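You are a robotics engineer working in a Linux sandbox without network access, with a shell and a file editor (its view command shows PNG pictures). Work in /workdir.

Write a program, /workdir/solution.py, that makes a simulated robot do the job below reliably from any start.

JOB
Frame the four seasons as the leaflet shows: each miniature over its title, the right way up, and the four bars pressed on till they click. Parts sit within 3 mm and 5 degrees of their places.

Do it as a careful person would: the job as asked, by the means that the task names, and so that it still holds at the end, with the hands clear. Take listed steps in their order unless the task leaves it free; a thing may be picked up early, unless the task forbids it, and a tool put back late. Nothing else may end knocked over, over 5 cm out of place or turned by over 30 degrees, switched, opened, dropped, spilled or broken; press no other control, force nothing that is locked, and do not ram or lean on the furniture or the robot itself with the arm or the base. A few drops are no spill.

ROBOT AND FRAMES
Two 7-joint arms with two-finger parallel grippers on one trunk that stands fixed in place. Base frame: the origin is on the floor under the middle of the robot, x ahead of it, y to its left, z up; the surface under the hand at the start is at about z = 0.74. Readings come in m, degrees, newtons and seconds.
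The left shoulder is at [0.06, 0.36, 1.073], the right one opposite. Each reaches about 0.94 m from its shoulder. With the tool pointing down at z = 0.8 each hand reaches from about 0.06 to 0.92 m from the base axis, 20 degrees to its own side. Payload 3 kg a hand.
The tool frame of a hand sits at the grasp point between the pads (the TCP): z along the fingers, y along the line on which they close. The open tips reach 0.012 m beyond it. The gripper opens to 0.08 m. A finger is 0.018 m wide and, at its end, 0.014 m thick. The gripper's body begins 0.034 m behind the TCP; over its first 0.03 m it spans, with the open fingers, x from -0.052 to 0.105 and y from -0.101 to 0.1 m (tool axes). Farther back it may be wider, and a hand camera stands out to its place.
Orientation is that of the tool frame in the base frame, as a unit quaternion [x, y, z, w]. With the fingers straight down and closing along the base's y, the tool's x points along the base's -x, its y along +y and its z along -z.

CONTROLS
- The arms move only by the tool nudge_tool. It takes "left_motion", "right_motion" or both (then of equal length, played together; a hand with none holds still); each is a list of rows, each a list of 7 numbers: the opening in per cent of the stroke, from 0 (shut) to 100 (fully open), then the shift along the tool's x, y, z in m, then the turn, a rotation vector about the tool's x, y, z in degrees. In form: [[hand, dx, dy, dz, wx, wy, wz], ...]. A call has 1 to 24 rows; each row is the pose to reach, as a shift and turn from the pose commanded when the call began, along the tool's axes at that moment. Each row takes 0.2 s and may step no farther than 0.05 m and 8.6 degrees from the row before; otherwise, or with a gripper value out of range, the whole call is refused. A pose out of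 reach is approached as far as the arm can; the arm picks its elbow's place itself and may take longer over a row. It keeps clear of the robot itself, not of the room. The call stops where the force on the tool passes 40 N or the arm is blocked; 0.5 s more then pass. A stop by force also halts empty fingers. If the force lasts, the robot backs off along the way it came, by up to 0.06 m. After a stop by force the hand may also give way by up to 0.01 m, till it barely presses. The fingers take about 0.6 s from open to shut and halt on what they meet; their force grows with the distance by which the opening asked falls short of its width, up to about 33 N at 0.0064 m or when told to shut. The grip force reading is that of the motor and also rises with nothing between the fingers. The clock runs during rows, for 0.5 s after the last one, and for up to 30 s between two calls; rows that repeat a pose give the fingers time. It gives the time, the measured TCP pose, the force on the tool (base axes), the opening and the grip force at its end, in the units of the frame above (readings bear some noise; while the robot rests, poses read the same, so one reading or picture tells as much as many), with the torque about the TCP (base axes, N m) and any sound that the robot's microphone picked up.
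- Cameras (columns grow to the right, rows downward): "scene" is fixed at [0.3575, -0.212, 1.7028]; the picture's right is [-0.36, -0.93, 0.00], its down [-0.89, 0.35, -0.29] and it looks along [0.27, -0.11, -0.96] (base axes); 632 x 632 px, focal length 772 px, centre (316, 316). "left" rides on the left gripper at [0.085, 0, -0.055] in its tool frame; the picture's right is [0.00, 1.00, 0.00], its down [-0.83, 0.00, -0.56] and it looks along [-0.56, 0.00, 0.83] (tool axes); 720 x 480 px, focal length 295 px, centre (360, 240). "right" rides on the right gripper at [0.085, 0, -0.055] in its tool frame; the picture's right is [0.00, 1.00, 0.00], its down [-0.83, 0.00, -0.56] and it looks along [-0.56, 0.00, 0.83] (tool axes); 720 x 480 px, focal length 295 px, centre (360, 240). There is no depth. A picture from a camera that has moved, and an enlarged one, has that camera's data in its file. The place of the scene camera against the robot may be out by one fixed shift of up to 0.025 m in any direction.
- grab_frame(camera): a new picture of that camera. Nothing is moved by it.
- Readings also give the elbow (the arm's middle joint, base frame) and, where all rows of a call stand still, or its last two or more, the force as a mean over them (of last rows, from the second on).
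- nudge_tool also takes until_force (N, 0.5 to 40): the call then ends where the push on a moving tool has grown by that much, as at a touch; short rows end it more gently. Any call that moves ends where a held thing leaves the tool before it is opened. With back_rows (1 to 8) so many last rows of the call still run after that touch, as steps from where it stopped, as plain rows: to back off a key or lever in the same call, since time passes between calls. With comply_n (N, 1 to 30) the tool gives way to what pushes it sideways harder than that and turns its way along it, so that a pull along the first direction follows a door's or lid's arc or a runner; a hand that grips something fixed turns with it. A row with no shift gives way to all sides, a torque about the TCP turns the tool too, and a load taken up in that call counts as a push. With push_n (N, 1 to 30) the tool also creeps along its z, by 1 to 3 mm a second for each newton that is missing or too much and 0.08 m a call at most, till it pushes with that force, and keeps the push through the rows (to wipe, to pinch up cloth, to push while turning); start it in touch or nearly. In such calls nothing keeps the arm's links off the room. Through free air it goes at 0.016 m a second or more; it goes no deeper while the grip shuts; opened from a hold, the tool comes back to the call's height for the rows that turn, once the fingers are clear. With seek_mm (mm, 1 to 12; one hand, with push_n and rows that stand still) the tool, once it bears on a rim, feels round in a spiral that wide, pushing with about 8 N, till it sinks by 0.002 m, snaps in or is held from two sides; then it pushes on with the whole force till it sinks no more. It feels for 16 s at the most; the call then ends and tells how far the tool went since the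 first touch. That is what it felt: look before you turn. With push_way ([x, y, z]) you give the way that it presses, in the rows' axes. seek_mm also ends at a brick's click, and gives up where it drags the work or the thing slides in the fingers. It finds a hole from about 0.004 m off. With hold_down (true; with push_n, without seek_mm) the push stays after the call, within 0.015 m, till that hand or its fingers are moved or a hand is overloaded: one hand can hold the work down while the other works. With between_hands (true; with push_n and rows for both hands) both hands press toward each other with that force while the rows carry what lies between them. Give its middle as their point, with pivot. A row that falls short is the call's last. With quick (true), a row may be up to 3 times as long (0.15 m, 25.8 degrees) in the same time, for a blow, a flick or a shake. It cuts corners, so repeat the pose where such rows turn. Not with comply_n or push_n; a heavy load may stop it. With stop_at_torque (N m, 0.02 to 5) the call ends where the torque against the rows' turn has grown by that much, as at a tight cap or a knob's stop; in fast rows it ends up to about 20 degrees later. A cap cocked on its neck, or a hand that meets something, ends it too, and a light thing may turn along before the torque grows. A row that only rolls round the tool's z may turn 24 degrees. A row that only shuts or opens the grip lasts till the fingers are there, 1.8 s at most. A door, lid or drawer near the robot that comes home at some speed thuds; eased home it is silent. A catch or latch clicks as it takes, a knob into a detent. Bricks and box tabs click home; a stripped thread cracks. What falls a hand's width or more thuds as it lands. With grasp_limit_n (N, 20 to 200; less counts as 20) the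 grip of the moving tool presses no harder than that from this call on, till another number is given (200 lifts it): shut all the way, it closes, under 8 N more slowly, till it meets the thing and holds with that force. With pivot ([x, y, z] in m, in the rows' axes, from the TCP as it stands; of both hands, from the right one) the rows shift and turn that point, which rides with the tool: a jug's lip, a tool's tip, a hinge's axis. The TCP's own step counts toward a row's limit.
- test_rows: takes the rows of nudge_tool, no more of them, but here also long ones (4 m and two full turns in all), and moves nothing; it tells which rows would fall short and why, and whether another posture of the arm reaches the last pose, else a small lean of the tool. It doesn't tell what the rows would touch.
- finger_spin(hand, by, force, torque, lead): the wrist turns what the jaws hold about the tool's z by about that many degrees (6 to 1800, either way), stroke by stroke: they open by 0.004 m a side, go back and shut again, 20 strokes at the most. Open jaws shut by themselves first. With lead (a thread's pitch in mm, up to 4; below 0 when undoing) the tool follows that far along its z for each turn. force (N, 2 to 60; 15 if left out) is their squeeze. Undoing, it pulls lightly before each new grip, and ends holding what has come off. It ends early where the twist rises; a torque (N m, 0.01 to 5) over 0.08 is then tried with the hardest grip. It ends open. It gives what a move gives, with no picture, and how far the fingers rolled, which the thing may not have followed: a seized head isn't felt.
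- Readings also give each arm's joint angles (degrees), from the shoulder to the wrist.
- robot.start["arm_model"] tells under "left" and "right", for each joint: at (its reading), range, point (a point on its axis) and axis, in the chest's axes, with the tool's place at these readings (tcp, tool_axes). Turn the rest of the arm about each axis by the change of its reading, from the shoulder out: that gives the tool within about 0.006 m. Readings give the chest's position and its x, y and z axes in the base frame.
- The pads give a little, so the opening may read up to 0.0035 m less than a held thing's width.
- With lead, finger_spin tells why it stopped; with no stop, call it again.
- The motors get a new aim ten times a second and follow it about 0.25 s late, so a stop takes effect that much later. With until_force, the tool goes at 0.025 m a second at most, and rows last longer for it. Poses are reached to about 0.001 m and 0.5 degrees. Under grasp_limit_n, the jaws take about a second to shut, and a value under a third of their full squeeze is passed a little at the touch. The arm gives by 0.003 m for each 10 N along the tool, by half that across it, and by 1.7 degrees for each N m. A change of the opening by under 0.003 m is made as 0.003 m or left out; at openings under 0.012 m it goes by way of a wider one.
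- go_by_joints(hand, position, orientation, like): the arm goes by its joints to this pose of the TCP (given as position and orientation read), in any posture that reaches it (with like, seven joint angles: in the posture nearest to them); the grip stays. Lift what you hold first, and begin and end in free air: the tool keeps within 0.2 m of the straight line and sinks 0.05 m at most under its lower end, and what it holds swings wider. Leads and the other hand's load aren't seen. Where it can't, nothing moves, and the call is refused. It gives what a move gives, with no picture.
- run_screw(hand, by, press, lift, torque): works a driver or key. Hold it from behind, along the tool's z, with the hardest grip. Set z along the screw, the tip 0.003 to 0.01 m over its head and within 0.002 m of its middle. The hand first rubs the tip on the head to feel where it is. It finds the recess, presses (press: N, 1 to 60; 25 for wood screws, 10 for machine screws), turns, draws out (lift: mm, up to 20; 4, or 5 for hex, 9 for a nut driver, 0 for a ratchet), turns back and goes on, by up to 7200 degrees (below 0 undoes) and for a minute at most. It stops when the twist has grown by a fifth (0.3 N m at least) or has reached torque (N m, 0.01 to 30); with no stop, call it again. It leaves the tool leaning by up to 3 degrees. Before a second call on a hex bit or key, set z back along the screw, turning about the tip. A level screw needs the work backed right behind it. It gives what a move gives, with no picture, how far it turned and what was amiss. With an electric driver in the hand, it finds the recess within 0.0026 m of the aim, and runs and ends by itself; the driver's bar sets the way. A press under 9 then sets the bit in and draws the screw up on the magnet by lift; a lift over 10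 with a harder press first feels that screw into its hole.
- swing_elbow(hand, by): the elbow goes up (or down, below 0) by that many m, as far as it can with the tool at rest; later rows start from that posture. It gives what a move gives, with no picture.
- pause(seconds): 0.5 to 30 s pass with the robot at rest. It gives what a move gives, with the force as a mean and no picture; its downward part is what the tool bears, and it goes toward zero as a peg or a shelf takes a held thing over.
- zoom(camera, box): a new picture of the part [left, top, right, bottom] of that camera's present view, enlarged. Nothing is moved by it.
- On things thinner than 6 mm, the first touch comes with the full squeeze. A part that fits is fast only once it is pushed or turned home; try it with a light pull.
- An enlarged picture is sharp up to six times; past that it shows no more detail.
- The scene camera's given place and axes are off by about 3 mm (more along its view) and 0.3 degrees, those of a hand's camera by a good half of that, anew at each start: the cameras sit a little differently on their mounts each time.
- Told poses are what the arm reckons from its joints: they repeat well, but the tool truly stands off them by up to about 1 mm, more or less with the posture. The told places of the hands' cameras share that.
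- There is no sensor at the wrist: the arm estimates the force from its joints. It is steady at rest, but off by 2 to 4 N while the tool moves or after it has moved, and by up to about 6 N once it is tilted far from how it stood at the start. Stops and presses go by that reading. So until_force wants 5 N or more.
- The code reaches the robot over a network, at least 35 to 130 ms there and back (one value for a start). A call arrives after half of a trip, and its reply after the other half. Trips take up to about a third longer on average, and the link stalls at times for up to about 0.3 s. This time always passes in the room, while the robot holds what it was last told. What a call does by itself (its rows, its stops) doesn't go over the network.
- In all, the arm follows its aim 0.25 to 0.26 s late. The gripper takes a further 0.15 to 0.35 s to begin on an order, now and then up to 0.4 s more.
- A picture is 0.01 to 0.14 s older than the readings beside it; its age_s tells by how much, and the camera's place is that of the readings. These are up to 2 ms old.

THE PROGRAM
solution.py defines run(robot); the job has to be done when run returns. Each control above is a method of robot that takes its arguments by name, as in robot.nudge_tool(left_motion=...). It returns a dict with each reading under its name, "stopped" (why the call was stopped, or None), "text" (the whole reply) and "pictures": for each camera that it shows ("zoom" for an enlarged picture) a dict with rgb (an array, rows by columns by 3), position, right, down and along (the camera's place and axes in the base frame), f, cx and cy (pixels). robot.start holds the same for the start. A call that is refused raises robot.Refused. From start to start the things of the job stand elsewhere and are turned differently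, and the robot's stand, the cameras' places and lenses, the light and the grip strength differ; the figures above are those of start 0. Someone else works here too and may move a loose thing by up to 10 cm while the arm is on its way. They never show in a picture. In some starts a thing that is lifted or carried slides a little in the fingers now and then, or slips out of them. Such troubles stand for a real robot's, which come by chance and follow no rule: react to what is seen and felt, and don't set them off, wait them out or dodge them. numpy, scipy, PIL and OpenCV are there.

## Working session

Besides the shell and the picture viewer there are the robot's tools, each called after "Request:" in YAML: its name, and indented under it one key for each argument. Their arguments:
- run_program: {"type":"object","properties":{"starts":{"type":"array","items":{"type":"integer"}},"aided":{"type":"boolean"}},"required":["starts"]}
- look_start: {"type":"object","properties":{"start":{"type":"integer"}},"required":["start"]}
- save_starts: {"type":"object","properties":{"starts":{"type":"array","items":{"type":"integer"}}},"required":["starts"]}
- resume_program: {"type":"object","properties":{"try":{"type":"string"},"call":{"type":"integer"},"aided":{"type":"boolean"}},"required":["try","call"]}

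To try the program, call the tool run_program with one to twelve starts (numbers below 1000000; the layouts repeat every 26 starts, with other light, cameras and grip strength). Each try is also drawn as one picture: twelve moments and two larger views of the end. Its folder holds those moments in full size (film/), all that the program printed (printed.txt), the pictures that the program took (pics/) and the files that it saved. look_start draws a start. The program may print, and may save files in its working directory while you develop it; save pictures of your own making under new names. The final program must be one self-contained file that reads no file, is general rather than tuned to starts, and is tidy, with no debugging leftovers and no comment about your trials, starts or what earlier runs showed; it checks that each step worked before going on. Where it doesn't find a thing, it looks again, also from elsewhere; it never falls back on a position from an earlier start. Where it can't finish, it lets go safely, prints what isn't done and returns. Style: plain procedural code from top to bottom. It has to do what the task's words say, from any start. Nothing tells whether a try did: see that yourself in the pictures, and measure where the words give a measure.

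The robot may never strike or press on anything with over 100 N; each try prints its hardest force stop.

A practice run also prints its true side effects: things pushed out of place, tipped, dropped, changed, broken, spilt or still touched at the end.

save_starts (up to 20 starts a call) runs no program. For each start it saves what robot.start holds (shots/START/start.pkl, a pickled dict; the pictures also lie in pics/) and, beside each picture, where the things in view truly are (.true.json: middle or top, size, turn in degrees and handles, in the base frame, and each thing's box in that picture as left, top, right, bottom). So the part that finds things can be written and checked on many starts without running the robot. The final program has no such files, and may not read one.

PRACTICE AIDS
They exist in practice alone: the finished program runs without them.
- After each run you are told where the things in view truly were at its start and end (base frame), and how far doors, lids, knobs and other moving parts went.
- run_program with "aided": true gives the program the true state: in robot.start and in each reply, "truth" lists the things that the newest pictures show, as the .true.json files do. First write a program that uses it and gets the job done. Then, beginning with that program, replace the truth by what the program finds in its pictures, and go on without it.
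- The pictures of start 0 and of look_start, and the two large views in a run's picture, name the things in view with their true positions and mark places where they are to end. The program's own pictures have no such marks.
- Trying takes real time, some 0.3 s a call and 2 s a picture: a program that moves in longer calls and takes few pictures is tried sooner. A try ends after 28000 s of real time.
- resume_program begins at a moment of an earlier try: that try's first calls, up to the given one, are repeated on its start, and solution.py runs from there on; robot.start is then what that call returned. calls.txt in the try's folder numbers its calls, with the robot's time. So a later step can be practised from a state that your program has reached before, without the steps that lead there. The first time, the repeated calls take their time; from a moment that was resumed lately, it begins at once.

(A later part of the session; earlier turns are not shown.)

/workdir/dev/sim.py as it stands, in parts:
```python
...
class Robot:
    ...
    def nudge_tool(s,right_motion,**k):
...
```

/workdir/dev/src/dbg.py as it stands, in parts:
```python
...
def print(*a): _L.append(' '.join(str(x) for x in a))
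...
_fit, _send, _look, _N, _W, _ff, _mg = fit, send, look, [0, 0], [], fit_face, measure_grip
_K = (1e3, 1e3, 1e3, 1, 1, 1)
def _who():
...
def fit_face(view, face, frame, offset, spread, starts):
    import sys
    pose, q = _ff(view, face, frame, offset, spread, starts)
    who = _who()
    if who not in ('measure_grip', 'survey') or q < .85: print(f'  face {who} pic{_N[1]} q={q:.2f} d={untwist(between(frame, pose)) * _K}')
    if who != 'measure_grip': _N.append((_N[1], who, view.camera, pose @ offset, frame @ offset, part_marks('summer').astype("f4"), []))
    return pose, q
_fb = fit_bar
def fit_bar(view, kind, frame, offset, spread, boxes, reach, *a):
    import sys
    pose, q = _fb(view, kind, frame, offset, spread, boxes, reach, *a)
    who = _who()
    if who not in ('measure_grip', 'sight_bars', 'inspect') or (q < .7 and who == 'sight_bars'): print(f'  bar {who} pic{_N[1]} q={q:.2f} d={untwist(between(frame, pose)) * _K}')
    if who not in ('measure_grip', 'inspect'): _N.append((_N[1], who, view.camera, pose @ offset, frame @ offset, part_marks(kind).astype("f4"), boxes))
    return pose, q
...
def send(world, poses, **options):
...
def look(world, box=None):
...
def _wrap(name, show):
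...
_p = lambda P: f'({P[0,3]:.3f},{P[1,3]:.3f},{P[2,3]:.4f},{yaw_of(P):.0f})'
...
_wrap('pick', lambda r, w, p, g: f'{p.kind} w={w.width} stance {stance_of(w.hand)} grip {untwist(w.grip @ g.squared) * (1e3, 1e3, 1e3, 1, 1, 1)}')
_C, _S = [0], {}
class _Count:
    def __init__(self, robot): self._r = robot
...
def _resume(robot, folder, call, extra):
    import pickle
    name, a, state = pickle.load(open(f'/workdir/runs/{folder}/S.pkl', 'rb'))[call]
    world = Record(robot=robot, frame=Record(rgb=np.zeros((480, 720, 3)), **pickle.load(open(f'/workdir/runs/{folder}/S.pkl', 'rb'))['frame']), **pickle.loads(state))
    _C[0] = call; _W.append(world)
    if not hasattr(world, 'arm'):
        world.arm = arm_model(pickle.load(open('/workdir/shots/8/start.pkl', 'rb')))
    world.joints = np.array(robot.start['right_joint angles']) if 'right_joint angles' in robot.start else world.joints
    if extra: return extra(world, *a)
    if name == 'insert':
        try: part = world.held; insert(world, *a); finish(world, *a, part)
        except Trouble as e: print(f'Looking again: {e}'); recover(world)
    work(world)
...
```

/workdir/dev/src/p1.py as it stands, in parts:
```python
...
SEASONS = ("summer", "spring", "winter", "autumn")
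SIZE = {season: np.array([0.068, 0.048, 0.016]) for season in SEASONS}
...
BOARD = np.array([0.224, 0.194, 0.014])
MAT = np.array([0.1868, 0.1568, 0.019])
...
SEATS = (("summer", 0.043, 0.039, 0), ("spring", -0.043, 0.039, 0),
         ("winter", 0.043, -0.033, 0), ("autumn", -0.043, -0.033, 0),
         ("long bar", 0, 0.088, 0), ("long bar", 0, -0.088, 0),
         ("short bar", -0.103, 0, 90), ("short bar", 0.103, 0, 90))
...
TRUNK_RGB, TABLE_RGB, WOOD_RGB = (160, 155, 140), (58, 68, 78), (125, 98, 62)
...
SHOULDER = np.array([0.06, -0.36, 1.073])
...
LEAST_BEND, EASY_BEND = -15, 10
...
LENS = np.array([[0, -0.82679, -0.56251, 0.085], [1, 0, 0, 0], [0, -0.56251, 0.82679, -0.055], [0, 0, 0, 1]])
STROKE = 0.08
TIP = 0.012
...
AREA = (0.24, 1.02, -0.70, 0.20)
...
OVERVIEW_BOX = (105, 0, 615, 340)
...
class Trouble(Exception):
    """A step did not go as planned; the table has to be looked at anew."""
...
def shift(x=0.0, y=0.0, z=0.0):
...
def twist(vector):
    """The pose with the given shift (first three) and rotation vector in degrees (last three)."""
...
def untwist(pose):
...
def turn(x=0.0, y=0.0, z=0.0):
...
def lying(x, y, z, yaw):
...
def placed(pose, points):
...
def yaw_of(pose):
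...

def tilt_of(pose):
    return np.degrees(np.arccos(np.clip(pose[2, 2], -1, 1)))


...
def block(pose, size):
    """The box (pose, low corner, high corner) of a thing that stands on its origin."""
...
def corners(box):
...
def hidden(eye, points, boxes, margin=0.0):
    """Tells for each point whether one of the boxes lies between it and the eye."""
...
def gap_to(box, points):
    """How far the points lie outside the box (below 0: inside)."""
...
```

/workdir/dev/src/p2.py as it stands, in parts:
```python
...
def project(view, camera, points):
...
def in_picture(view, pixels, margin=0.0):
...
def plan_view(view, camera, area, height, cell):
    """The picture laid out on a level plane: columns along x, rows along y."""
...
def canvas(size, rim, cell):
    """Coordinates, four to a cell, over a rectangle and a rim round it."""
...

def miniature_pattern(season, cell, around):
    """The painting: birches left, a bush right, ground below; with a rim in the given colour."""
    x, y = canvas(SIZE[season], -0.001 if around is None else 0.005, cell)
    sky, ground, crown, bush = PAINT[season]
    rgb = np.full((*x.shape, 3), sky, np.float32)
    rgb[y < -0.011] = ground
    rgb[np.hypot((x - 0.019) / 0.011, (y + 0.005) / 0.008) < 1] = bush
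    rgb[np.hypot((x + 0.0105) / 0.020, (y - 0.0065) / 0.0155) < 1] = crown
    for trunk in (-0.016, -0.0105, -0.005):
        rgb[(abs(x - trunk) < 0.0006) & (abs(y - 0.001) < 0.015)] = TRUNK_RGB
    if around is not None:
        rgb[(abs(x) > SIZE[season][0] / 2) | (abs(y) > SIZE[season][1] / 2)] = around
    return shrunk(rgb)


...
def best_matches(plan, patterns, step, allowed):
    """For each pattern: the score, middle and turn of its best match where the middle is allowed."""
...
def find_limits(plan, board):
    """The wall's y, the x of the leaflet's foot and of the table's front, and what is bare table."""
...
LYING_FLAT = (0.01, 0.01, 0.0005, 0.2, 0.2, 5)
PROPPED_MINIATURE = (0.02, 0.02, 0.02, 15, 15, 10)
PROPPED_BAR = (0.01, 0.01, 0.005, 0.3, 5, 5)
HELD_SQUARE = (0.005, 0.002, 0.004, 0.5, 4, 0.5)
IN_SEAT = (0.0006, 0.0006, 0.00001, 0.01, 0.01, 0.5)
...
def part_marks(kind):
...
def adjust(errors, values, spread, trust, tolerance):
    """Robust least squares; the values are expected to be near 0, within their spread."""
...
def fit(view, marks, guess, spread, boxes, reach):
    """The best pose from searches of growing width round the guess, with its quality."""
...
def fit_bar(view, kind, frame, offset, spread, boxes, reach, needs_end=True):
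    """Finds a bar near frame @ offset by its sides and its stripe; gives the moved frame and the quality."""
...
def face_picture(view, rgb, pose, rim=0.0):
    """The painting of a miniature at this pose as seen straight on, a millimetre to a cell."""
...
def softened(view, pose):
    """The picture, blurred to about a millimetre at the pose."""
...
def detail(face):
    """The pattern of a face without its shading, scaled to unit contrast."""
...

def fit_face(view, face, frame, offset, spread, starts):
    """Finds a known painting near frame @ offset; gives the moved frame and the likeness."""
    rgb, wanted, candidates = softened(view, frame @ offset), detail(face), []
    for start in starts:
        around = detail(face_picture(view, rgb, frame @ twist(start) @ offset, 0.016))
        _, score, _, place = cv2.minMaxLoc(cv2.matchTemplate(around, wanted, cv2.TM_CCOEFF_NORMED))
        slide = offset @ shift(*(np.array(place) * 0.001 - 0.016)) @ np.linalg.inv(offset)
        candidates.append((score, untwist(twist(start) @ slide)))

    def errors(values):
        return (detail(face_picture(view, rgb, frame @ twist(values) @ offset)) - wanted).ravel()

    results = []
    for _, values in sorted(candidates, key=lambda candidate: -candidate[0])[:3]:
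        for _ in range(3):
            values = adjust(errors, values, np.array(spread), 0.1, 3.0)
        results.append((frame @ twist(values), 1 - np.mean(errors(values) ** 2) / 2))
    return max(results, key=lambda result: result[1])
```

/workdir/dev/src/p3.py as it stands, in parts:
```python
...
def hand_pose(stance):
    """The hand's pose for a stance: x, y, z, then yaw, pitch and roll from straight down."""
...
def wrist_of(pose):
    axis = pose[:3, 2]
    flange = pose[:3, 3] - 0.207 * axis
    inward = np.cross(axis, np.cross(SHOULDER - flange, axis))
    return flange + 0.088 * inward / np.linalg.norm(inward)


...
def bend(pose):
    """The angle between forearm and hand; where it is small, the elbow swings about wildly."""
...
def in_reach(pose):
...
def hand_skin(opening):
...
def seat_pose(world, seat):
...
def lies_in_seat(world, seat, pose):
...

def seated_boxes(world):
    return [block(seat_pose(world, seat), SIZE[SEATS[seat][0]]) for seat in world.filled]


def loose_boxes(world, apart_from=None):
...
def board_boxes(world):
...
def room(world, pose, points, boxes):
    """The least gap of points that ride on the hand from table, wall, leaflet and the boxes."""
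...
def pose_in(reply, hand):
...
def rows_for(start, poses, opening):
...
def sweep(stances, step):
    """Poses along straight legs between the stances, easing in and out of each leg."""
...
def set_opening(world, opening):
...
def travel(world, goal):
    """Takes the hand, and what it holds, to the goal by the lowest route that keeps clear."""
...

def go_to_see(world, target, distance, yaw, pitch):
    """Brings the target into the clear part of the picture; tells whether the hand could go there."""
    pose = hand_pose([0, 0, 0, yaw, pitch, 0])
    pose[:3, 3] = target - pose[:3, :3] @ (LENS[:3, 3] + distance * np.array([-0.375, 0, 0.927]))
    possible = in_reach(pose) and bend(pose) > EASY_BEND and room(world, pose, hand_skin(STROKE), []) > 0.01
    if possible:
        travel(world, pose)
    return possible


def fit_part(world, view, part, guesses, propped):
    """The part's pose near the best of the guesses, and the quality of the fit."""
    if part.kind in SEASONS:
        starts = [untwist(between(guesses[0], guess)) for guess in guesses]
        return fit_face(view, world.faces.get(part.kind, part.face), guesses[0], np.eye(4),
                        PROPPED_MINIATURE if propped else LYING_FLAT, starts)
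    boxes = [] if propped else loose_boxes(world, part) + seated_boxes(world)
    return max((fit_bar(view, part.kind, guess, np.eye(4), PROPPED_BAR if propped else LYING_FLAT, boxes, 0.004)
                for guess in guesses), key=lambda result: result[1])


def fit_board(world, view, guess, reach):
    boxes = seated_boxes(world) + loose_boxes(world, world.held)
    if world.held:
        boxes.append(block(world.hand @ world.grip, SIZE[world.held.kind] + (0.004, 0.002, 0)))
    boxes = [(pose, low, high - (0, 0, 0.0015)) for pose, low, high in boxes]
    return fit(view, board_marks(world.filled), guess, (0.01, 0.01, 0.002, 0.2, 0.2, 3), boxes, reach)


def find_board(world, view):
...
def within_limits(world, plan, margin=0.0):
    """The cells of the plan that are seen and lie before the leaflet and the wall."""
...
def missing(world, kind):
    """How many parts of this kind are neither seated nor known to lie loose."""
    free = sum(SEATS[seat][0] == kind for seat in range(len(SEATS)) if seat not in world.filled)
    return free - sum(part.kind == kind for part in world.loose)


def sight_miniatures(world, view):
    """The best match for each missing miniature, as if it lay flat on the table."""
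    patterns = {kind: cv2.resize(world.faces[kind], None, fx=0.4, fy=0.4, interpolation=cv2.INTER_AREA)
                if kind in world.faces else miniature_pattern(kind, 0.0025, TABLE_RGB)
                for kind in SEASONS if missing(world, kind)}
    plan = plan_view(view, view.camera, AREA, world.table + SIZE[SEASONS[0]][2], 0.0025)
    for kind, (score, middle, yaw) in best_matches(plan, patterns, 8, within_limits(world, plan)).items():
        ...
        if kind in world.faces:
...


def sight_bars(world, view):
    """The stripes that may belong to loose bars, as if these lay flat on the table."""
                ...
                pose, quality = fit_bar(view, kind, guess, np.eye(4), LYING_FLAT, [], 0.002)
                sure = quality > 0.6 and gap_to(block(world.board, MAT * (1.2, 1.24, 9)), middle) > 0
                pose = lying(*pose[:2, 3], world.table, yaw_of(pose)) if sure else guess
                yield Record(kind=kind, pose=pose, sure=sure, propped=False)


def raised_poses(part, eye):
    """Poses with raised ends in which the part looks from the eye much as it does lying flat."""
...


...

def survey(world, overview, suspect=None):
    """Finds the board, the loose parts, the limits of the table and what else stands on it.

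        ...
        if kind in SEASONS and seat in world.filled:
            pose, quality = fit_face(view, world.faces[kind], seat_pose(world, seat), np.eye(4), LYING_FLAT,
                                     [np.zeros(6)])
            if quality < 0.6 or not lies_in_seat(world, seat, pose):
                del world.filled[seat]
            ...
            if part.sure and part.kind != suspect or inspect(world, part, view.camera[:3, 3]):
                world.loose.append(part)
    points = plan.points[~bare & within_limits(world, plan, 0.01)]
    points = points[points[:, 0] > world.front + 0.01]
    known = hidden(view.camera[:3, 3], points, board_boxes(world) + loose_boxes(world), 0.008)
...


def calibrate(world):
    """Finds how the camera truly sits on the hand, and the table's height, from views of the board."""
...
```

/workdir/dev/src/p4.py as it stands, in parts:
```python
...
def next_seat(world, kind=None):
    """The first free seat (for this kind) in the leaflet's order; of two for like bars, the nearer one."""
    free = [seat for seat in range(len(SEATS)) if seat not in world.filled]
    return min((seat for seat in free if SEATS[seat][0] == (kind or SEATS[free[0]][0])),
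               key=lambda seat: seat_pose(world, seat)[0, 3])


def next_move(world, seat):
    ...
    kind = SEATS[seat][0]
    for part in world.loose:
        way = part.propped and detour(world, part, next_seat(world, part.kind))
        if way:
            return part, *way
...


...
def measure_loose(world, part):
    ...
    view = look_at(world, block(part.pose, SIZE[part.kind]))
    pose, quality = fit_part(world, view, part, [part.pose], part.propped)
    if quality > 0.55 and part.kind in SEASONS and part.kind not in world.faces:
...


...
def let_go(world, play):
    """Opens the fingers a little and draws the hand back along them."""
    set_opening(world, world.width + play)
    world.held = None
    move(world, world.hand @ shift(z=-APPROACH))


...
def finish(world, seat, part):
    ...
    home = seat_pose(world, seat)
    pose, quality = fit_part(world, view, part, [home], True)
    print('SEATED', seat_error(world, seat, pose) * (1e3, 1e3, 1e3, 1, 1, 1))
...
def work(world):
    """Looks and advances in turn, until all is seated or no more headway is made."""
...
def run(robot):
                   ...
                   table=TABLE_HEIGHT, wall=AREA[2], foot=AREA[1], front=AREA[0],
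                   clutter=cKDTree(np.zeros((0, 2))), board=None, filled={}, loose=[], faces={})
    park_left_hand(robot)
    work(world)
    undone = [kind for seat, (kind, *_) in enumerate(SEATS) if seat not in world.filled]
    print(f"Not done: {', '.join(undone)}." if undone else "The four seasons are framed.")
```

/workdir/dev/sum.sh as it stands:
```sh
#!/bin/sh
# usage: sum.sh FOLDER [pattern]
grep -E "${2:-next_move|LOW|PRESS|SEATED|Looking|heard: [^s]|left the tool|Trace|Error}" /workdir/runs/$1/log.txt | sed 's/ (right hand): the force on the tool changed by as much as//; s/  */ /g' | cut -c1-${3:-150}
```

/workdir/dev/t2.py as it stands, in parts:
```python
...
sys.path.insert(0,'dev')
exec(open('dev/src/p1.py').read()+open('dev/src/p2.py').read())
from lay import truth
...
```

View /workdir/dev/a.png

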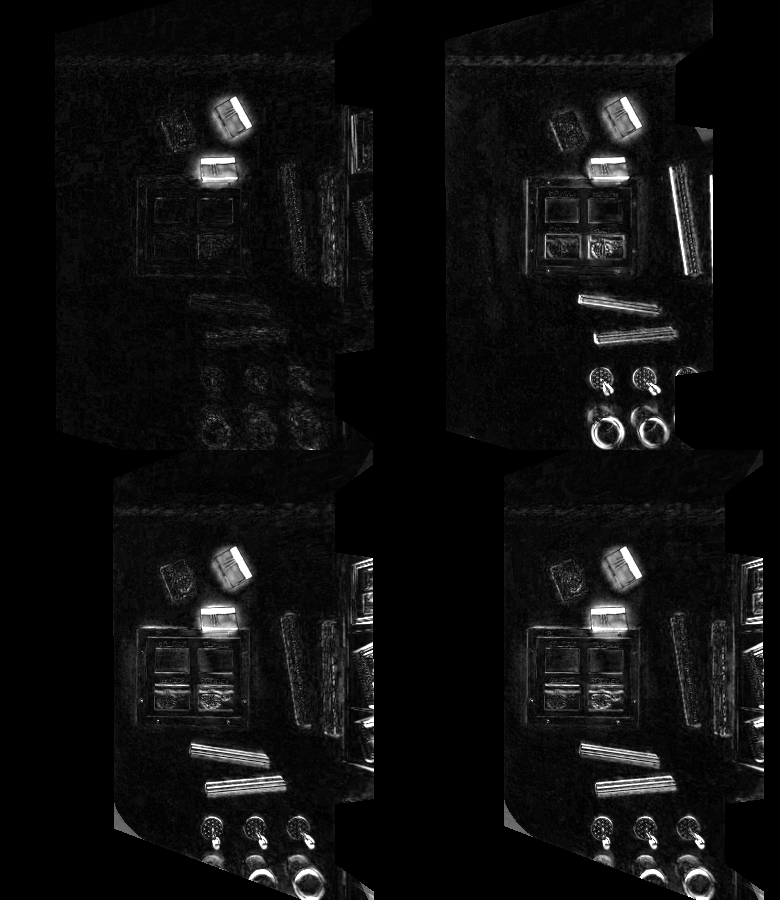

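```bash
cd /workdir && python - <<'E'
p=open('dev/src/p2.py').read()
p=p.replace('''def miniature_pattern(season, cell, around):
    """The painting: birches left, a bush right, ground below; with a rim in the given colour."""
    x, y = canvas(SIZE[season], -0.001 if around is None else 0.005, cell)
''','''def miniature_pattern(season, cell):
    """The painting: birches left, a bush right, ground below; with some table round it."""
    x, y = canvas(SIZE[season], 0.005, cell)
''')
p=p.replace('''    if around is not None:
        rgb[(abs(x) > SIZE[season][0] / 2) | (abs(y) > SIZE[season][1] / 2)] = around
''','''    rgb[(abs(x) > SIZE[season][0] / 2) | (abs(y) > SIZE[season][1] / 2)] = TABLE_RGB
''')
p=p.replace("PROPPED_BAR = (0.01, 0.01, 0.005, 0.3, 5, 5)","PROPPED_BAR = (0.01, 0.005, 0.002, 0.3, 1.5, 3)")
a=p.index("def fit_face(")
p=p[:a]+'''def best_slide(view, rgb, wanted, pose, rim):
    """The shift along its face, up to the rim, at which the pose best shows the wanted detail; with its score."""
    around = detail(face_picture(view, rgb, pose, rim))
    _, score, _, place = cv2.minMaxLoc(cv2.matchTemplate(around, wanted, cv2.TM_CCOEFF_NORMED))
    return score, shift(*(np.array(place) * 0.001 - rim))


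def fit_face(view, face, frame, offset, spread, starts=((0,) * 6,)):
    """Finds a known painting near frame @ offset; gives the moved frame and the likeness."""
    rgb, wanted, candidates = softened(view, frame @ offset), detail(face), []
    for start in starts:
        score, slide = best_slide(view, rgb, wanted, frame @ twist(start) @ offset, 0.016)
        candidates.append((score, untwist(twist(start) @ offset @ slide @ np.linalg.inv(offset))))

    def errors(values):
        return (detail(face_picture(view, rgb, frame @ twist(values) @ offset)) - wanted).ravel()

    results = []
    for _, values in sorted(candidates, key=lambda candidate: -candidate[0])[:3]:
        for _ in range(3):
            values = adjust(errors, values, np.array(spread), 0.1, 3.0)
        results.append((frame @ twist(values), 1 - np.mean(errors(values) ** 2) / 2))
    return max(results, key=lambda result: result[1])


def seek_face(view, face, point):
    """Finds a known painting within 0.03 m of the point, however it is turned or tilted."""
    rgb, wanted, candidates = softened(view, shift(*point)), detail(face), []
    leans = [shift()] + [turn(22 * np.cos(way), 22 * np.sin(way)) for way in np.radians(range(0, 360, 45))]
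    for yaw, lean in itertools.product(range(0, 360, 12), leans):
        pose = lying(*point, yaw) @ lean
        score, slide = best_slide(view, rgb, wanted, pose, 0.03)
        candidates.append((score, pose @ slide))
    return max((fit_face(view, face, pose, np.eye(4), PROPPED_MINIATURE)
                for _, pose in sorted(candidates, key=lambda candidate: -candidate[0])[:4]),
               key=lambda result: result[1])
'''
open('dev/src/p2.py','w').write(p)

p=open('dev/src/p3.py').read()
a=p.index("def go_to_see("); b=p.index("def fit_board(")
p=p[:a]+'''def go_to_see(world, target, distance, yaw, pitch):
    """Brings the target into the clear part of the picture; tells whether the hand could go there."""
    pose = hand_pose([0, 0, 0, yaw, pitch, 0])
    pose[:3, 3] = target - pose[:3, :3] @ (LENS[:3, 3] + distance * CLEAR_SIGHT)
    possible = in_reach(pose) and bend(pose) > EASY_BEND and room(world, pose, hand_skin(STROKE), []) > 0.01
    if possible:
        travel(world, pose)
    return possible


def fit_part(world, view, part, guess, propped):
    """The part's pose near the guess, and the quality of the fit."""
    if part.kind in SEASONS:
        return fit_face(view, world.faces.get(part.kind, part.face), guess, np.eye(4),
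                        PROPPED_MINIATURE if propped else LYING_FLAT)
    boxes = [] if propped else loose_boxes(world, part) + seated_boxes(world)
    return fit_bar(view, part.kind, guess, np.eye(4), PROPPED_BAR if propped else LYING_FLAT, boxes, 0.004)


'''+p[b:]
a=p.index("def sight_miniatures("); b=p.index("def sight_bars(")
p=p[:a]+'''def seek_miniature(world, view, kind):
    """Searches round the place where a miniature was last seen; it may have fallen onto something."""
    steps = sorted(itertools.product(np.arange(-2, 3) * 0.06, repeat=2), key=np.linalg.norm)
    for step in steps:
        point = np.r_[world.last_seen[kind][:2, 3] + step, world.table + 0.012]
        if in_picture(view, project(view, view.camera, point)):
            pose, quality = seek_face(view, world.faces[kind], point)
            if quality > 0.75 and -0.02 < pose[2, 3] - world.table < 0.06:
                yield Record(kind=kind, pose=pose, face=None, sure=False, propped=True)
                return


def sight_miniatures(world, view):
    """The miniatures that are not yet seated; only those that lie flat on the table are sure."""
    patterns = {kind: miniature_pattern(kind, 0.0025) for kind in SEASONS if missing(world, kind)}
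    plan = plan_view(view, view.camera, AREA, world.table + SIZE[SEASONS[0]][2], 0.0025)
    for kind, (score, middle, yaw) in best_matches(plan, patterns, 8, within_limits(world, plan)).items():
        guess = lying(*middle[:2], world.table, yaw)
        if kind in world.faces:
            pose, quality = fit_face(view, world.faces[kind], guess, np.eye(4), LYING_FLAT)
            sure = quality > 0.75 and gap_to(block(world.board, BOARD), pose[:3, 3]) > 0.02
        else:
            pose, quality = fit(view, part_marks(kind), guess, LYING_FLAT, [], 0.004)
            sure = score > 0.7 and quality > 0.3
        if sure:
            pose = lying(*pose[:2, 3], world.table, yaw_of(pose))
            yield Record(kind=kind, pose=pose, face=face_picture(view, view.rgb, pose), sure=True, propped=False)
        elif kind in world.faces:
            yield from seek_miniature(world, view, kind)


'''+p[b:]
a=p.index("def raised_poses("); b=p.index("def survey(")
p=p[:a]+'''def stripe_ends(kind, pose):
    length, _, height = SIZE[kind]
    return placed(pose, [(-length / 2, 0, height), (length / 2, 0, height)])


def bar_between(kind, first, last):
    """The pose of a bar whose stripe runs through the two points."""
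    x, y, z = last - first
    return (shift(*(first + last) / 2) @ turn(z=np.degrees(np.arctan2(y, x)))
            @ turn(y=-np.degrees(np.arctan2(z, np.hypot(x, y)))) @ shift(z=-SIZE[kind][2]))


def sight_plane(part, eye):
    """The downward normal of the plane through the eye and the bar's stripe."""
    normal = np.cross(*stripe_ends(part.kind, part.pose) - eye)
    return normal / np.linalg.norm(normal) * (1 if normal[2] < 0 else -1)


def triangulate(world, view, part, eye):
    """A bar's pose from where its stripe was seen from the eye and is seen in this view; with its quality."""
    ends, near, normal = stripe_ends(part.kind, part.pose), view.camera[:3, 3], sight_plane(part, eye)
    guesses = [bar_between(part.kind, *ends + (eye - ends) * np.array(lifts)[:, None] / (eye - ends)[:, 2:])
               for lifts in itertools.product(np.arange(0, 0.045, 0.01), repeat=2)]
    pose, _ = max((fit_part(world, view, part, guess, True) for guess in guesses), key=lambda result: result[1])
    rays = stripe_ends(part.kind, pose) - near
    pose = bar_between(part.kind, *near + rays * ((eye - near) @ normal / (rays @ normal))[:, None])
    return fit_bar(view, part.kind, pose, np.eye(4), TRIANGULATED, [], 0.001)


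def inspect(world, part, eye):
    """Looks closely at a part, seen before from the eye, that may lie on something; tells whether it is there."""
    if part.kind in SEASONS:
        way = -part.pose[:3, 2]
    else:
        way = (part.pose[:3, 3] - eye) / np.linalg.norm(part.pose[:3, 3] - eye) + 0.6 * sight_plane(part, eye)
    angles = itertools.product(yaw_of(part.pose) + np.arange(0, 360, 45), (15, 0, -15, -30))
    angles = sorted(angles, key=lambda pair: -way @ hand_pose([0, 0, 0, *pair, 0])[:3, :3] @ CLEAR_SIGHT)
    if any(go_to_see(world, part.pose[:3, 3] + (0, 0, 0.025), 0.2, *pair) for pair in angles[:10]):
        view = look(world)
        pose, quality = (fit_part(world, view, part, part.pose, True) if part.kind in SEASONS
                         else triangulate(world, view, part, eye))
        heights = corners(block(pose, SIZE[part.kind]))[::2, 2] - world.table
        if quality > 0.75 and -0.006 < heights.min() < 0.045:
            part.propped = heights.max() > 0.007
            if part.propped or not part.sure:
                part.pose = pose if part.propped else lying(*pose[:2, 3], world.table, yaw_of(pose))
            return True
    return part.sure


'''+p[b:]
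p=p.replace('''            pose, quality = fit_face(view, world.faces[kind], seat_pose(world, seat), np.eye(4), LYING_FLAT,
                                     [np.zeros(6)])
''','''            pose, quality = fit_face(view, world.faces[kind], seat_pose(world, seat), np.eye(4), LYING_FLAT)
''')
p=p.replace('''                world.loose.append(part)
''','''                world.loose.append(part)
                world.last_seen[part.kind] = part.pose
''')
open('dev/src/p3.py','w').write(p)

p=open('dev/src/p2.py').read()
p=p.replace("HELD_SQUARE =","TRIANGULATED = (0.005, 0.0005, 0.0005, 0.3, 0.3, 0.3)\nHELD_SQUARE =")
open('dev/src/p2.py','w').write(p)
p=open('dev/src/p1.py').read()
p=p.replace("STROKE = 0.08","CLEAR_SIGHT = np.array([-0.375, 0, 0.927])\nSTROKE = 0.08")
open('dev/src/p1.py','w').write(p)
p=open('dev/src/p4.py').read()
p=p.replace("part, [part.pose], part.propped)","part, part.pose, part.propped)").replace("part, [home], True)","part, home, True)")
p=p.replace("loose=[], faces={})","loose=[], faces={}, last_seen={})")
p=p.replace('''    set_opening(world, world.width + play)
    world.held = None
''','''    set_opening(world, world.width + play)
    if world.held:
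        world.last_seen[world.held.kind], world.held = world.hand @ world.grip, None
''')
open('dev/src/p4.py','w').write(p)

p=open('dev/src/dbg.py').read()
p=p.replace("def fit_face(view, face, frame, offset, spread, starts):","def fit_face(view, face, frame, offset, spread, *starts):").replace("_ff(view, face, frame, offset, spread, starts)","_ff(view, face, frame, offset, spread, *starts)")
p=p.replace("    if who not in ('measure_grip', 'survey') or q < .85:","    if who == 'seek_face': return pose, q\n    if who not in ('measure_grip', 'survey', 'sight_miniatures') or q < .85:")
p=p.replace("    pose, q = _fb(view, kind, frame, offset, spread, boxes, reach, *a)\n    who = _who()\n","    pose, q = _fb(view, kind, frame, offset, spread, boxes, reach, *a)\n    who = _who()\n    if who == 'triangulate' and spread is not TRIANGULATED: return pose, q\n")
p=p.replace("_C, _S = [0], {}\n","""_wrap('seek_face', lambda r, v, f, pt: f'{pt} q={r[1]:.2f} {_p(r[0])} tilt {tilt_of(r[0]):.0f}')
_DROP, _follow = [], follow
def follow(world, stances, step, *a):
    if _DROP and a and world.held:
        share = _DROP.pop(0)
        if share:
            poses = sweep(stances, step); n = max(int(share * len(poses)), 2)
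            while n > 21: send(world, poses[:20]); poses = poses[20:]; n -= 20
            rows = rows_for(world.hand, (poses + poses[-1:] * 3)[:n + 3], 0)
            for row in rows[n - 1:]: row[0] = min(100 * (world.span + 0.012) / STROKE, 100)
            r = world.robot.nudge_tool(right_motion=rows); world.hand = pose_in(r, 'right'); send(world, [world.hand] * 8)
            print('DROP', world.held.kind, _p(world.hand @ world.grip), world.width)
            raise Trouble(f'dropped the {world.held.kind}')
    return _follow(world, stances, step, *a)
_C, _S = [0], {}
""")
p=p.replace("    if not hasattr(world, 'arm'):\n","    if not hasattr(world, 'last_seen'): world.last_seen = {world.handled: world.hand @ world.grip}\n    if not hasattr(world, 'arm'):\n")
open('dev/src/dbg.py','w').write(p)
E
cat > dev/x1.py <<'E'

def _extra(world, *a):
    _DROP[:] = [0, 0.55, 0, 0.7, 0, 0.45, 0, 0, 0.6, 0, 0.75]
    survey(world, *a)
    work(world)
E
dev/resume.sh 021_start2 129 dev/x1.py
```

```text
(no output)
```

Request:
resume_program:
  try: "021_start2"
  call: 129

```text
start 2: the program ran to its end; ended at 1451 s after 509 calls; force stops 0; side effects: none; picture: runs/024_start2/film.png
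truly, at the start (base frame, m): frame backboard middle [0.627, -0.247, 0.752], turned 1.0 degrees; autumn miniature middle [0.598, -0.441, 0.748], turned -113.0 degrees; winter miniature middle [0.708, -0.467, 0.748], turned 62.0 degrees; spring miniature middle [0.805, -0.427, 0.748], turned -92.0 degrees; summer miniature middle [0.817, -0.52, 0.748], turned 21.0 degrees; long frame bar middle [0.833, -0.26, 0.752], turned -98.0 degrees; short frame bar middle [0.698, -0.089, 0.752], turned -81.0 degrees; long frame bar middle [0.904, -0.242, 0.752], turned -91.0 degrees; short frame bar middle [0.73, -0.027, 0.752], turned 85.0 degrees; rinsing grid middle [0.665, 0.062, 0.767], turned 90.0 degrees; yellow rinsing cup middle [0.665, 0.145, 0.762], turned 90.0 degrees; rinsing grid middle [0.753, 0.062, 0.767], turned 90.0 degrees; blue rinsing cup middle [0.753, 0.145, 0.762], turned 90.0 degrees; brush washer base middle [0.725, 0.3, 0.758], turned -90.0 degrees
truly, at the end (base frame, m): frame backboard middle [0.627, -0.247, 0.752], turned 1.0 degrees; autumn miniature middle [0.585, -0.28, 0.762], turned 1.0 degrees; winter miniature middle [0.67, -0.279, 0.762], turned 1.0 degrees; spring miniature middle [0.583, -0.208, 0.762], turned 1.0 degrees; summer miniature middle [0.669, -0.207, 0.762], turned 1.0 degrees; long frame bar middle [0.794, -0.246, 0.752], turned -90.0 degrees; short frame bar middle [0.698, -0.089, 0.752], turned -81.0 degrees; long frame bar middle [0.904, -0.242, 0.752], turned -91.0 degrees; short frame bar middle [0.73, -0.027, 0.752], turned 85.0 degrees; frame leaflet middle [1.033, -0.283, 0.873], turned -89.0 degrees; rinsing grid middle [0.665, 0.062, 0.767], turned 90.0 degrees; rinsing grid middle [0.753, 0.062, 0.767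], turned 90.0 degrees; rinsing grid middle [0.841, 0.062, 0.767], turned 90.0 degrees
Looking again: there is no way to take hold of the winter.
Looking again: no winter is in sight.
Looking again: there is no way to take hold of the winter.
Looking again: there is no way to take hold of the winter.
Looking again: there is no way to take hold of the winter.
Looking again: there is no way to take hold of the winter.
Looking again: there is no way to take hold of the winter.
Looking again: there is no way to take hold of the winter.
END filled [0, 1, 3] elbow [0.068, 66.7, 30.0] cpu 374
```

```bash
cd /workdir && dev/sum.sh 024_start2 "next_move \[|^pick|LOW|SEATED|Looking|DROP|inspect \[|seek_face.*q=0.[7-9]|face survey" 150 | head -70; grep tuck runs/024_start2/log.txt | head -8 | cut -c1-150
```

```text
seek_face [1.1s] [ 0.67 -0.36 0.75] q=0.89 (0.675,-0.356,0.7520,-2) tilt 26
inspect [0.2s] winter found True sure False propped True (0.677,-0.357,0.7473,-3) tilt 20.6 pic2
seek_face [1.3s] [ 0.68 -0.36 0.75] q=0.88 (0.674,-0.355,0.7537,-2) tilt 26
inspect [0.1s] winter found True sure False propped True (0.677,-0.357,0.7469,-2) tilt 21.4 pic4
next_move [0.7s] seat 2 winter [90. 0. 0.] place (0.699,-0.422,0.7403,-2)
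pick [0.4s] winter w=0.0672 stance [ 0.68 -0.36 0.78 87.68 -21.36 0.93] grip [-0.08 0.29 -0.4 0.33 -0.31 -0.06]
next_move [0.0s] seat 2 winter [0. 0. 0.] place None
pick [0.4s] winter w=0.0471 stance [ 0.7 -0.42 0.77 -1.83 -0.42 0.11] grip [-1.04 -0.16 0.34 -0.06 -0.03 -0.26]
DROP winter (0.678,-0.316,0.7841,0) 0.0
Looking again: dropped the winter.
inspect [0.1s] winter found True sure True propped False (0.690,-0.383,0.7403,-1) tilt 0.0 pic12
next_move [0.0s] seat 2 winter [90. 0. 0.] place None
pick [0.4s] winter w=0.0672 stance [ 0.69 -0.38 0.77 88.97 0. -0.2 ] grip [-0.52 0.17 0.57 -0.22 0.31 0.04]
 LOW [-0.45 0.76 -0.1 0.37 -0.09 -0.03]
SEATED [ 0.04 -0.86 0.39 -1.48 -0.49 -0.04]
next_move [0.0s] seat 3 autumn [180. 0. 0.] place None
pick [0.4s] autumn w=0.0471 stance [ 0.6 -0.44 0.77 67.06 -0.5 0.06] grip [-0.05 0.04 -0.23 0.01 0.55 -0.1 ]
DROP autumn (0.586,-0.314,0.7841,-22) 0.0
Looking again: dropped the autumn.
inspect [0.2s] autumn found True sure True propped True (0.576,-0.387,0.7430,-14) tilt 10.0 pic25
next_move [0.8s] seat 3 autumn [90. 0. 0.] place (0.572,-0.422,0.7403,-14)
pick [0.4s] autumn w=0.0672 stance [ 0.58 -0.39 0.77 75.55 -0.37 0.4 ] grip [ 0.54 -0.18 -0.4 0.32 0.54 -0.13]
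Looking again: a move was stopped: stopped in row 3 (right hand): the held thing left the tool; the commanded pose is now the measured one.
inspect [0.2s] autumn found True sure True propped True (0.566,-0.403,0.7427,-8) tilt 12.4 pic29
next_move [0.6s] seat 3 autumn [90. 0. 0.] place (0.566,-0.422,0.7403,-8)
pick [0.4s] autumn w=0.0672 stance [ 0.57 -0.41 0.77 82.37 -0.73 -0.02] grip [ 0.34 -0.19 -0.86 -0.02 0.83 -0.22]
DROP autumn (0.567,-0.422,0.7717,-7) 0.0
Looking again: dropped the autumn.
inspect [0.1s] autumn found True sure True propped True (0.567,-0.404,0.7424,-8) tilt 12.4 pic33
next_move [0.6s] seat 3 autumn [90. 0. 0.] place (0.566,-0.422,0.7403,-8)
pick [0.4s] autumn w=0.0672 stance [ 0.57 -0.41 0.77 82.82 -0.85 0.08] grip [-0.18 -0.23 -0.88 0. 1.03 -0.07]
next_move [0.0s] seat 3 autumn [0. 0. 0.] place None
pick [0.4s] autumn w=0.0468 stance [ 0.57 -0.42 0.77 -7.72 -0.18 0.23] grip [ 0.4 -0.03 3.97 0.15 0.16 -0.03]
 LOW [ 0.23 -0.19 0.73 0.08 0.33 0.09]
SEATED [ 0.73 -0.37 -0.04 -1.02 0.57 -0.15]
next_move [0.0s] seat 4 long bar [0. 0. 0.] place None
pick [0.4s] long bar w=0.0174 stance [ 0.83 -0.29 0.78 81.69 0.38 0.13] grip [-0.52 0.03 1.05 -0.06 -0.52 0.14]
DROP long bar (0.691,-0.184,0.7851,24) 0.0
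Looking again: dropped the long bar.
 face survey pic49 q=0.32 d=[ 0.17 -0.56 -0.03 0.07 -0.06 0.38]
inspect [2.6s] long bar found True sure True propped False (0.744,-0.208,0.7403,46) tilt 0.0 pic50
inspect [2.2s] long bar found True sure True propped False (0.902,-0.243,0.7403,-91) tilt 0.0 pic51
Looking again: no winter is in sight.
inspect [2.1s] long bar found True sure True propped False (0.748,-0.210,0.7403,48) tilt 0.0 pic53
Looking again: no winter is in sight.
Looking again: no winter is in sight.
inspect [2.3s] long bar found True sure True propped False (0.903,-0.244,0.7403,88) tilt 0.0 pic56
inspect [2.4s] long bar found True sure True propped False (0.744,-0.206,0.7403,45) tilt 0.0 pic57
Looking again: no winter is in sight.
inspect [2.7s] long bar found True sure True propped True (0.738,-0.209,0.7605,44) tilt 9.2 pic59
inspect [2.3s] long bar found True sure True propped False (0.903,-0.243,0.7403,88) tilt 0.0 pic60
next_move [0.3s] seat 2 long bar [0. 0. 0.] place (0.794,-0.242,0.7403,89)
pick [0.3s] long bar w=0.0174 stance [ 0.74 -0.2 0.8 44.33 9.32 -0.27] grip [-0.01 -0.1 0.16 -0.25 0.85 -0.16]
seek_face [1.3s] [ 0.67 -0.28 0.75] q=0.91 (0.674,-0.284,0.7345,1) tilt 14
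inspect [0.1s] winter found True sure False propped True (0.669,-0.281,0.7526,0) tilt 8.4 pic65
Looking again: there is no way to take hold of the winter.
seek_face [1.3s] [ 0.67 -0.28 0.75] q=0.91 (0.675,-0.285,0.7379,2) tilt 18
inspect [2.4s] long bar found True sure True propped False (0.793,-0.247,0.7403,90) tilt 0.0 pic67
inspect [2.1s] long bar found True sure True propped False (0.902,-0.243,0.7403,89) tilt 0.0 pic68
inspect [0.2s] winter found False sure False propped True (0.675,-0.285,0.7379,2) tilt 17.6 pic69
Looking again: no winter is in sight.
seek_face [1.3s] [ 0.67 -0.28 0.75] q=0.89 (0.672,-0.281,0.7434,1) tilt 2
inspect [2.1s] long bar found True sure True propped False (0.792,-0.247,0.7403,-91) tilt 0.0 pic71
inspect [0.1s] winter found True sure False propped True (0.666,-0.280,0.7483,1) tilt 10.1 pic72
Looking again: there is no way to take hold of the winter.
seek_face [1.3s] [ 0.67 -0.28 0.75] q=0.88 (0.675,-0.283,0.7378,1) tilt 3
inspect [2.3s] long bar found True sure True propped False (0.792,-0.247,0.7403,-90) tilt 0.0 pic74
inspect [0.2s] winter found True sure False propped True (0.669,-0.282,0.7534,1) tilt 8.8 pic75
Looking again: there is no way to take hold of the winter.
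seek_face [1.3s] [ 0.67 -0.28 0.75] q=0.94 (0.671,-0.280,0.7458,1) tilt 5
  tuck [ 45  20 -45  70  15 110   3] -> [ 30  17 -24  71   8 109   8] room 0.176 -> 0.156 z 1.240
  tuck [  6  -3  11  95   5 102  17] -> [  6  -3  11  95   5 102  17] room 0.122 -> 0.122 z 1.241
  tuck [ -5  20   1 115   1  60   2] -> [ 30  24 -36 115  17  62  -9] room 0.094 -> 0.155 z 0.905
  tuck [-12  23   5 135  -3  22 -87] -> [  29   28  -32  133   34   27 -113] room 0.072 -> 0.166 z 0.801
  tuck [ 42  15 -47 134  17  37 -90] -> [ 11  10 -16 134   4  36 -80] room 0.150 -> 0.109 z 0.899
  tuck [ 20  15 -11  72   5 108  10] -> [ 28  16 -22  72   8 108   8] room 0.143 -> 0.152 z 1.239
  tuck [ 22  39 -11  89   8  53 -83] -> [ 38  43 -31  88  25  56 -92] room 0.184 -> 0.229 z 0.896
  tuck [  20   48  -15   74   11   45 -175] -> [  30   51  -31   73   28   48 -182] room 0.179 -> 0.209 z 0.928
```

```bash
cd /workdir && python dev/ov.py 024_start2 49 50 53 59; grep -E "triangulate|sight_bars" runs/024_start2/log.txt | head -12 | cut -c1-150
```

```text
  bar triangulate pic50 q=0.69 d=[ 6.99  0.13 -0.36 -0.19  0.03  0.  ]
  bar triangulate pic51 q=0.80 d=[-1.1  -0.01 -0.31  0.06  0.02  0.01]
  bar triangulate pic53 q=0.67 d=[ 4.87  0.13 -0.33 -0.18  0.02 -0.  ]
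  bar triangulate pic56 q=0.83 d=[-2.4  -0.04 -0.36 -0.06 -0.02 -0.02]
  bar triangulate pic57 q=0.75 d=[ 3.98  0.1  -0.19 -0.16 -0.01 -0.  ]
  bar sight_bars pic58 q=0.70 d=[ 0.69 -0.28  0.1  -0.01 -0.    0.1 ]
  bar triangulate pic59 q=0.76 d=[ 2.89  0.09 -0.2  -0.15 -0.02 -0.02]
  bar triangulate pic60 q=0.82 d=[ 2.51  0.02 -0.41 -0.08 -0.02  0.04]
  bar triangulate pic67 q=0.78 d=[ 2.29  0.05 -0.31 -0.06  0.02  0.03]
  bar triangulate pic68 q=0.82 d=[ 1.8   0.03 -0.35 -0.07  0.    0.04]
  bar triangulate pic71 q=0.73 d=[-2.18 -0.03 -0.42  0.08 -0.04  0.04]
  bar triangulate pic74 q=0.73 d=[-1.08 -0.02 -0.33  0.06 -0.05  0.02]
```

View /workdir/dev/a.png

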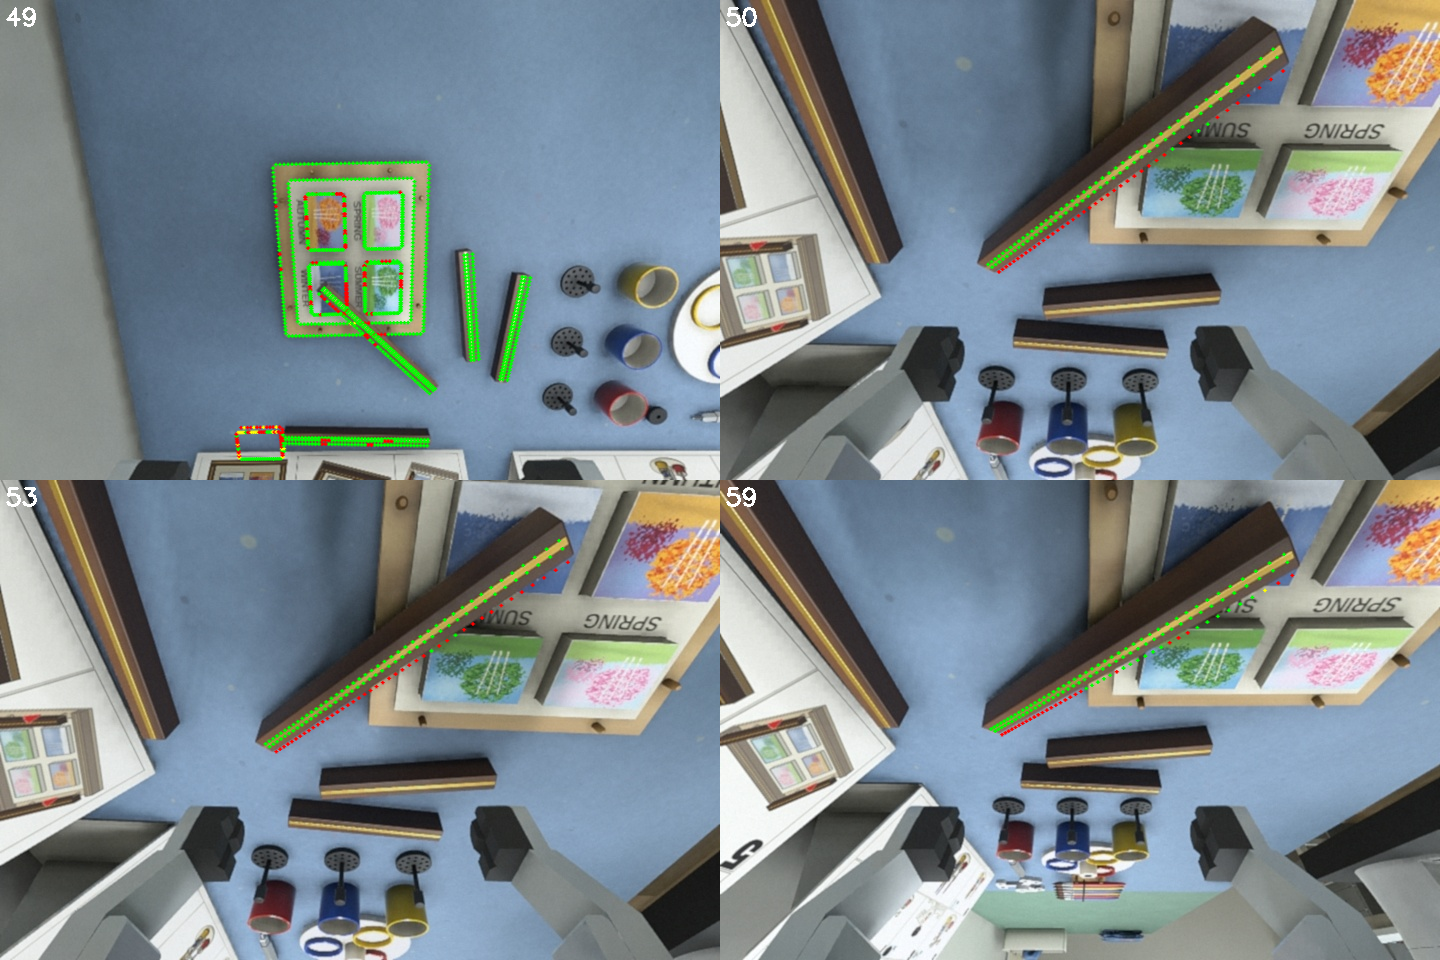

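```bash
cd /workdir && python - <<'E'
p=open('dev/src/p3.py').read()
p=p.replace('''def seated_boxes(world):''','''def free_seats(world, kind=None):
    return [seat for seat, (wanted, *_) in enumerate(SEATS) if seat not in world.filled and kind in (None, wanted)]


def seated_boxes(world):''')
p=p.replace('''    free = sum(SEATS[seat][0] == kind for seat in range(len(SEATS)) if seat not in world.filled)
    return free - sum(part.kind == kind for part in world.loose)
''','''    return len(free_seats(world, kind)) - sum(part.kind == kind for part in world.loose)


def check_windows(world, view):
    """Strikes off miniatures that no longer show in their windows, and takes up those that newly do."""
    for seat, kind in enumerate(SEASONS):
        if kind in world.faces:
            pose, quality = fit_face(view, world.faces[kind], seat_pose(world, seat), np.eye(4), LYING_FLAT)
            if quality < 0.6 or not lies_in_seat(world, seat, pose):
                world.filled.pop(seat, None)
            elif seat not in world.filled:
                yield Record(kind=kind, pose=pose, face=None, sure=True, propped=False)
''')
p=p.replace('''                sure = quality > 0.6 and gap_to(block(world.board, MAT * (1.2, 1.24, 9)), middle) > 0
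''','''                underside = placed(guess, np.linspace(-0.5, 0.5, 30)[:, None] * (length, 0, 0))
                sure = quality > 0.6 and gap_to(block(world.board, BOARD), underside).min() > 0.008
''')
a=p.index("def inspect("); b=p.index("def calibrate(")
p=p[:a]+'''def inspect(world, part, eye):
    """Looks closely at a part, seen before from the eye, that may lie on something; tells whether it is there."""
    if part.kind in SEASONS:
        way, slant, distance, good = -part.pose[:3, 2], 30, 0.15, 0.75
    else:
        way, slant, distance, good = unit(unit(part.pose[:3, 3] - eye) + 0.6 * sight_plane(part, eye)), 0, 0.2, 0.55
    angles = itertools.product(yaw_of(part.pose) + np.arange(0, 360, 45), (15, 0, -15, -30))
    angles = sorted(angles, key=lambda pair: abs(
        angle_between(way, hand_pose([0, 0, 0, *pair, 0])[:3, :3] @ CLEAR_SIGHT) - slant) + abs(pair[1]) / 5)
    if any(go_to_see(world, part.pose[:3, 3] + (0, 0, 0.025), distance, *pair) for pair in angles[:14]):
        view = look(world)
        pose, quality = (fit_part(world, view, part, part.pose, True) if part.kind in SEASONS
                         else triangulate(world, view, part, eye))
        heights = corners(block(pose, SIZE[part.kind]))[::2, 2] - world.table
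        if quality > good and -0.008 < heights.min() < 0.045:
            raised = heights.max() > 0.007
            if raised or not part.sure:
                part.pose = pose if raised else lying(*pose[:2, 3], world.table, yaw_of(pose))
            part.propped = raised and not any(lies_in_seat(world, seat, pose) for seat in free_seats(world, part.kind))
            return True
    return part.sure


def survey(world, overview, suspect=None):
    """Finds the board, the loose parts, the limits of the table and what else stands on it.

    Doubtful parts, and those of the suspect kind, get a second look from close by.
    """
    set_opening(world, STROKE)
    travel(world, hand_pose(overview))
    view = look(world, OVERVIEW_BOX)
    world.loose = []
    find_board(world, view)
    plan = plan_view(view, view.camera, AREA, world.table, 0.002)
    world.wall, world.foot, world.front, bare = find_limits(plan, world.board)
    for sight in (check_windows, sight_bars, sight_miniatures):
        for part in sorted(sight(world, view), key=lambda part: not part.sure):
            if missing(world, part.kind):
                if part.sure and part.kind != suspect or inspect(world, part, view.camera[:3, 3]):
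                    world.loose.append(part)
                    world.last_seen[part.kind] = part.pose
    points = plan.points[~bare & within_limits(world, plan, 0.01)]
    points = points[points[:, 0] > world.front + 0.01]
    known = hidden(view.camera[:3, 3], points, board_boxes(world) + loose_boxes(world), 0.008)
    world.clutter = cKDTree(points[~known, :2])


'''+p[b:]
p=p.replace('''    normal = np.cross(*stripe_ends(part.kind, part.pose) - eye)
    return normal / np.linalg.norm(normal) * (1 if normal[2] < 0 else -1)
''','''    normal = unit(np.cross(*stripe_ends(part.kind, part.pose) - eye))
    return normal if normal[2] < 0 else -normal
''')
p=p.replace('''    inward = np.cross(axis, np.cross(SHOULDER - flange, axis))
    return flange + 0.088 * inward / np.linalg.norm(inward)
''','''    return flange + 0.088 * unit(np.cross(axis, np.cross(SHOULDER - flange, axis)))
''')
open('dev/src/p3.py','w').write(p)
p=open('dev/src/p1.py').read()
p=p.replace('''def tilt_of(pose):
    return np.degrees(np.arccos(np.clip(pose[2, 2], -1, 1)))
''','''def unit(vector):
    return vector / np.linalg.norm(vector)


def angle_between(first, second):
    return np.degrees(np.arccos(np.clip(unit(first) @ unit(second), -1, 1)))
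''')
open('dev/src/p1.py','w').write(p)
p=open('dev/src/p4.py').read()
p=p.replace('''    free = [seat for seat in range(len(SEATS)) if seat not in world.filled]
    return min((seat for seat in free if SEATS[seat][0] == (kind or SEATS[free[0]][0])),
               key=lambda seat: seat_pose(world, seat)[0, 3])
''','''    seats = free_seats(world, kind or SEATS[free_seats(world)[0]][0])
    return min(seats, key=lambda seat: seat_pose(world, seat)[0, 3])
''')
p=p.replace('''    for part in world.loose:
        if part.kind == SEATS[seat][0] and lies_in_seat(world, seat, part.pose):
''','''    for part in [] if any(part.propped for part in world.loose) else world.loose:
        if part.kind == SEATS[seat][0] and lies_in_seat(world, seat, part.pose):
''')
p=p.replace('''    undone = [kind for seat, (kind, *_) in enumerate(SEATS) if seat not in world.filled]
''','''    undone = [SEATS[seat][0] for seat in free_seats(world)]
''')
open('dev/src/p4.py','w').write(p)
p=open('dev/src/dbg.py').read()
p=p.replace("_K = (1e3,","tilt_of = lambda P: angle_between(P[:3, 2], np.array([0, 0, 1.]))\n_K = (1e3,")
p=p.replace("('measure_grip', 'survey', 'sight_miniatures') or q < .85","('measure_grip', 'check_windows', 'sight_miniatures') or .5 < q < .85")
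open('dev/src/dbg.py','w').write(p)
E
grep -E "^@.*survey" runs/021_start4/log.txt | tr '\n' ' '; grep -E "^@|next_move" runs/021_start4/log.txt | grep -B1 -m1 "seat [45]" | cut -c1-60;  grep -E "^@|next_move" runs/021_start1/log.txt | grep -B1 -m1 "seat [45]"| cut -c1-60; grep -E "^@|next_move" runs/021_start5/log.txt | grep -B1 -m1 "seat [45]"| cut -c1-60
cat > dev/x1.py <<'E'

def _extra(world, *a):
    rng = np.random.default_rng(1)
    _pick = pick
    def pick2(world, part, grasp):
        _pick(world, part, grasp)
        if not part.propped and left[0] and not _DROP and abs(grasp.pose[2, 2]) > .999 and rng.random() < .7:
            left[0] -= 1; _DROP.append(rng.uniform(.3, .9))
    left = [9]; globals()['pick'] = pick2
    work(world)
E
dev/resume.sh 021_start5 184 dev/x1.py
```

```text
@1 survey @18 survey @46 survey @58 survey @72 survey @95 survey @122 survey @143 survey @187 survey @207 survey @235 survey @266 survey @297 survey @329 survey @360 survey @235 survey
next_move [0.0s] seat 4 long bar [0. 0. 0.] place None
@147 survey
next_move [0.0s] seat 5 long bar [180.   0.   0.] place None
@187 survey
next_move [0.0s] seat 5 long bar [180.   0.   0.] place None
```

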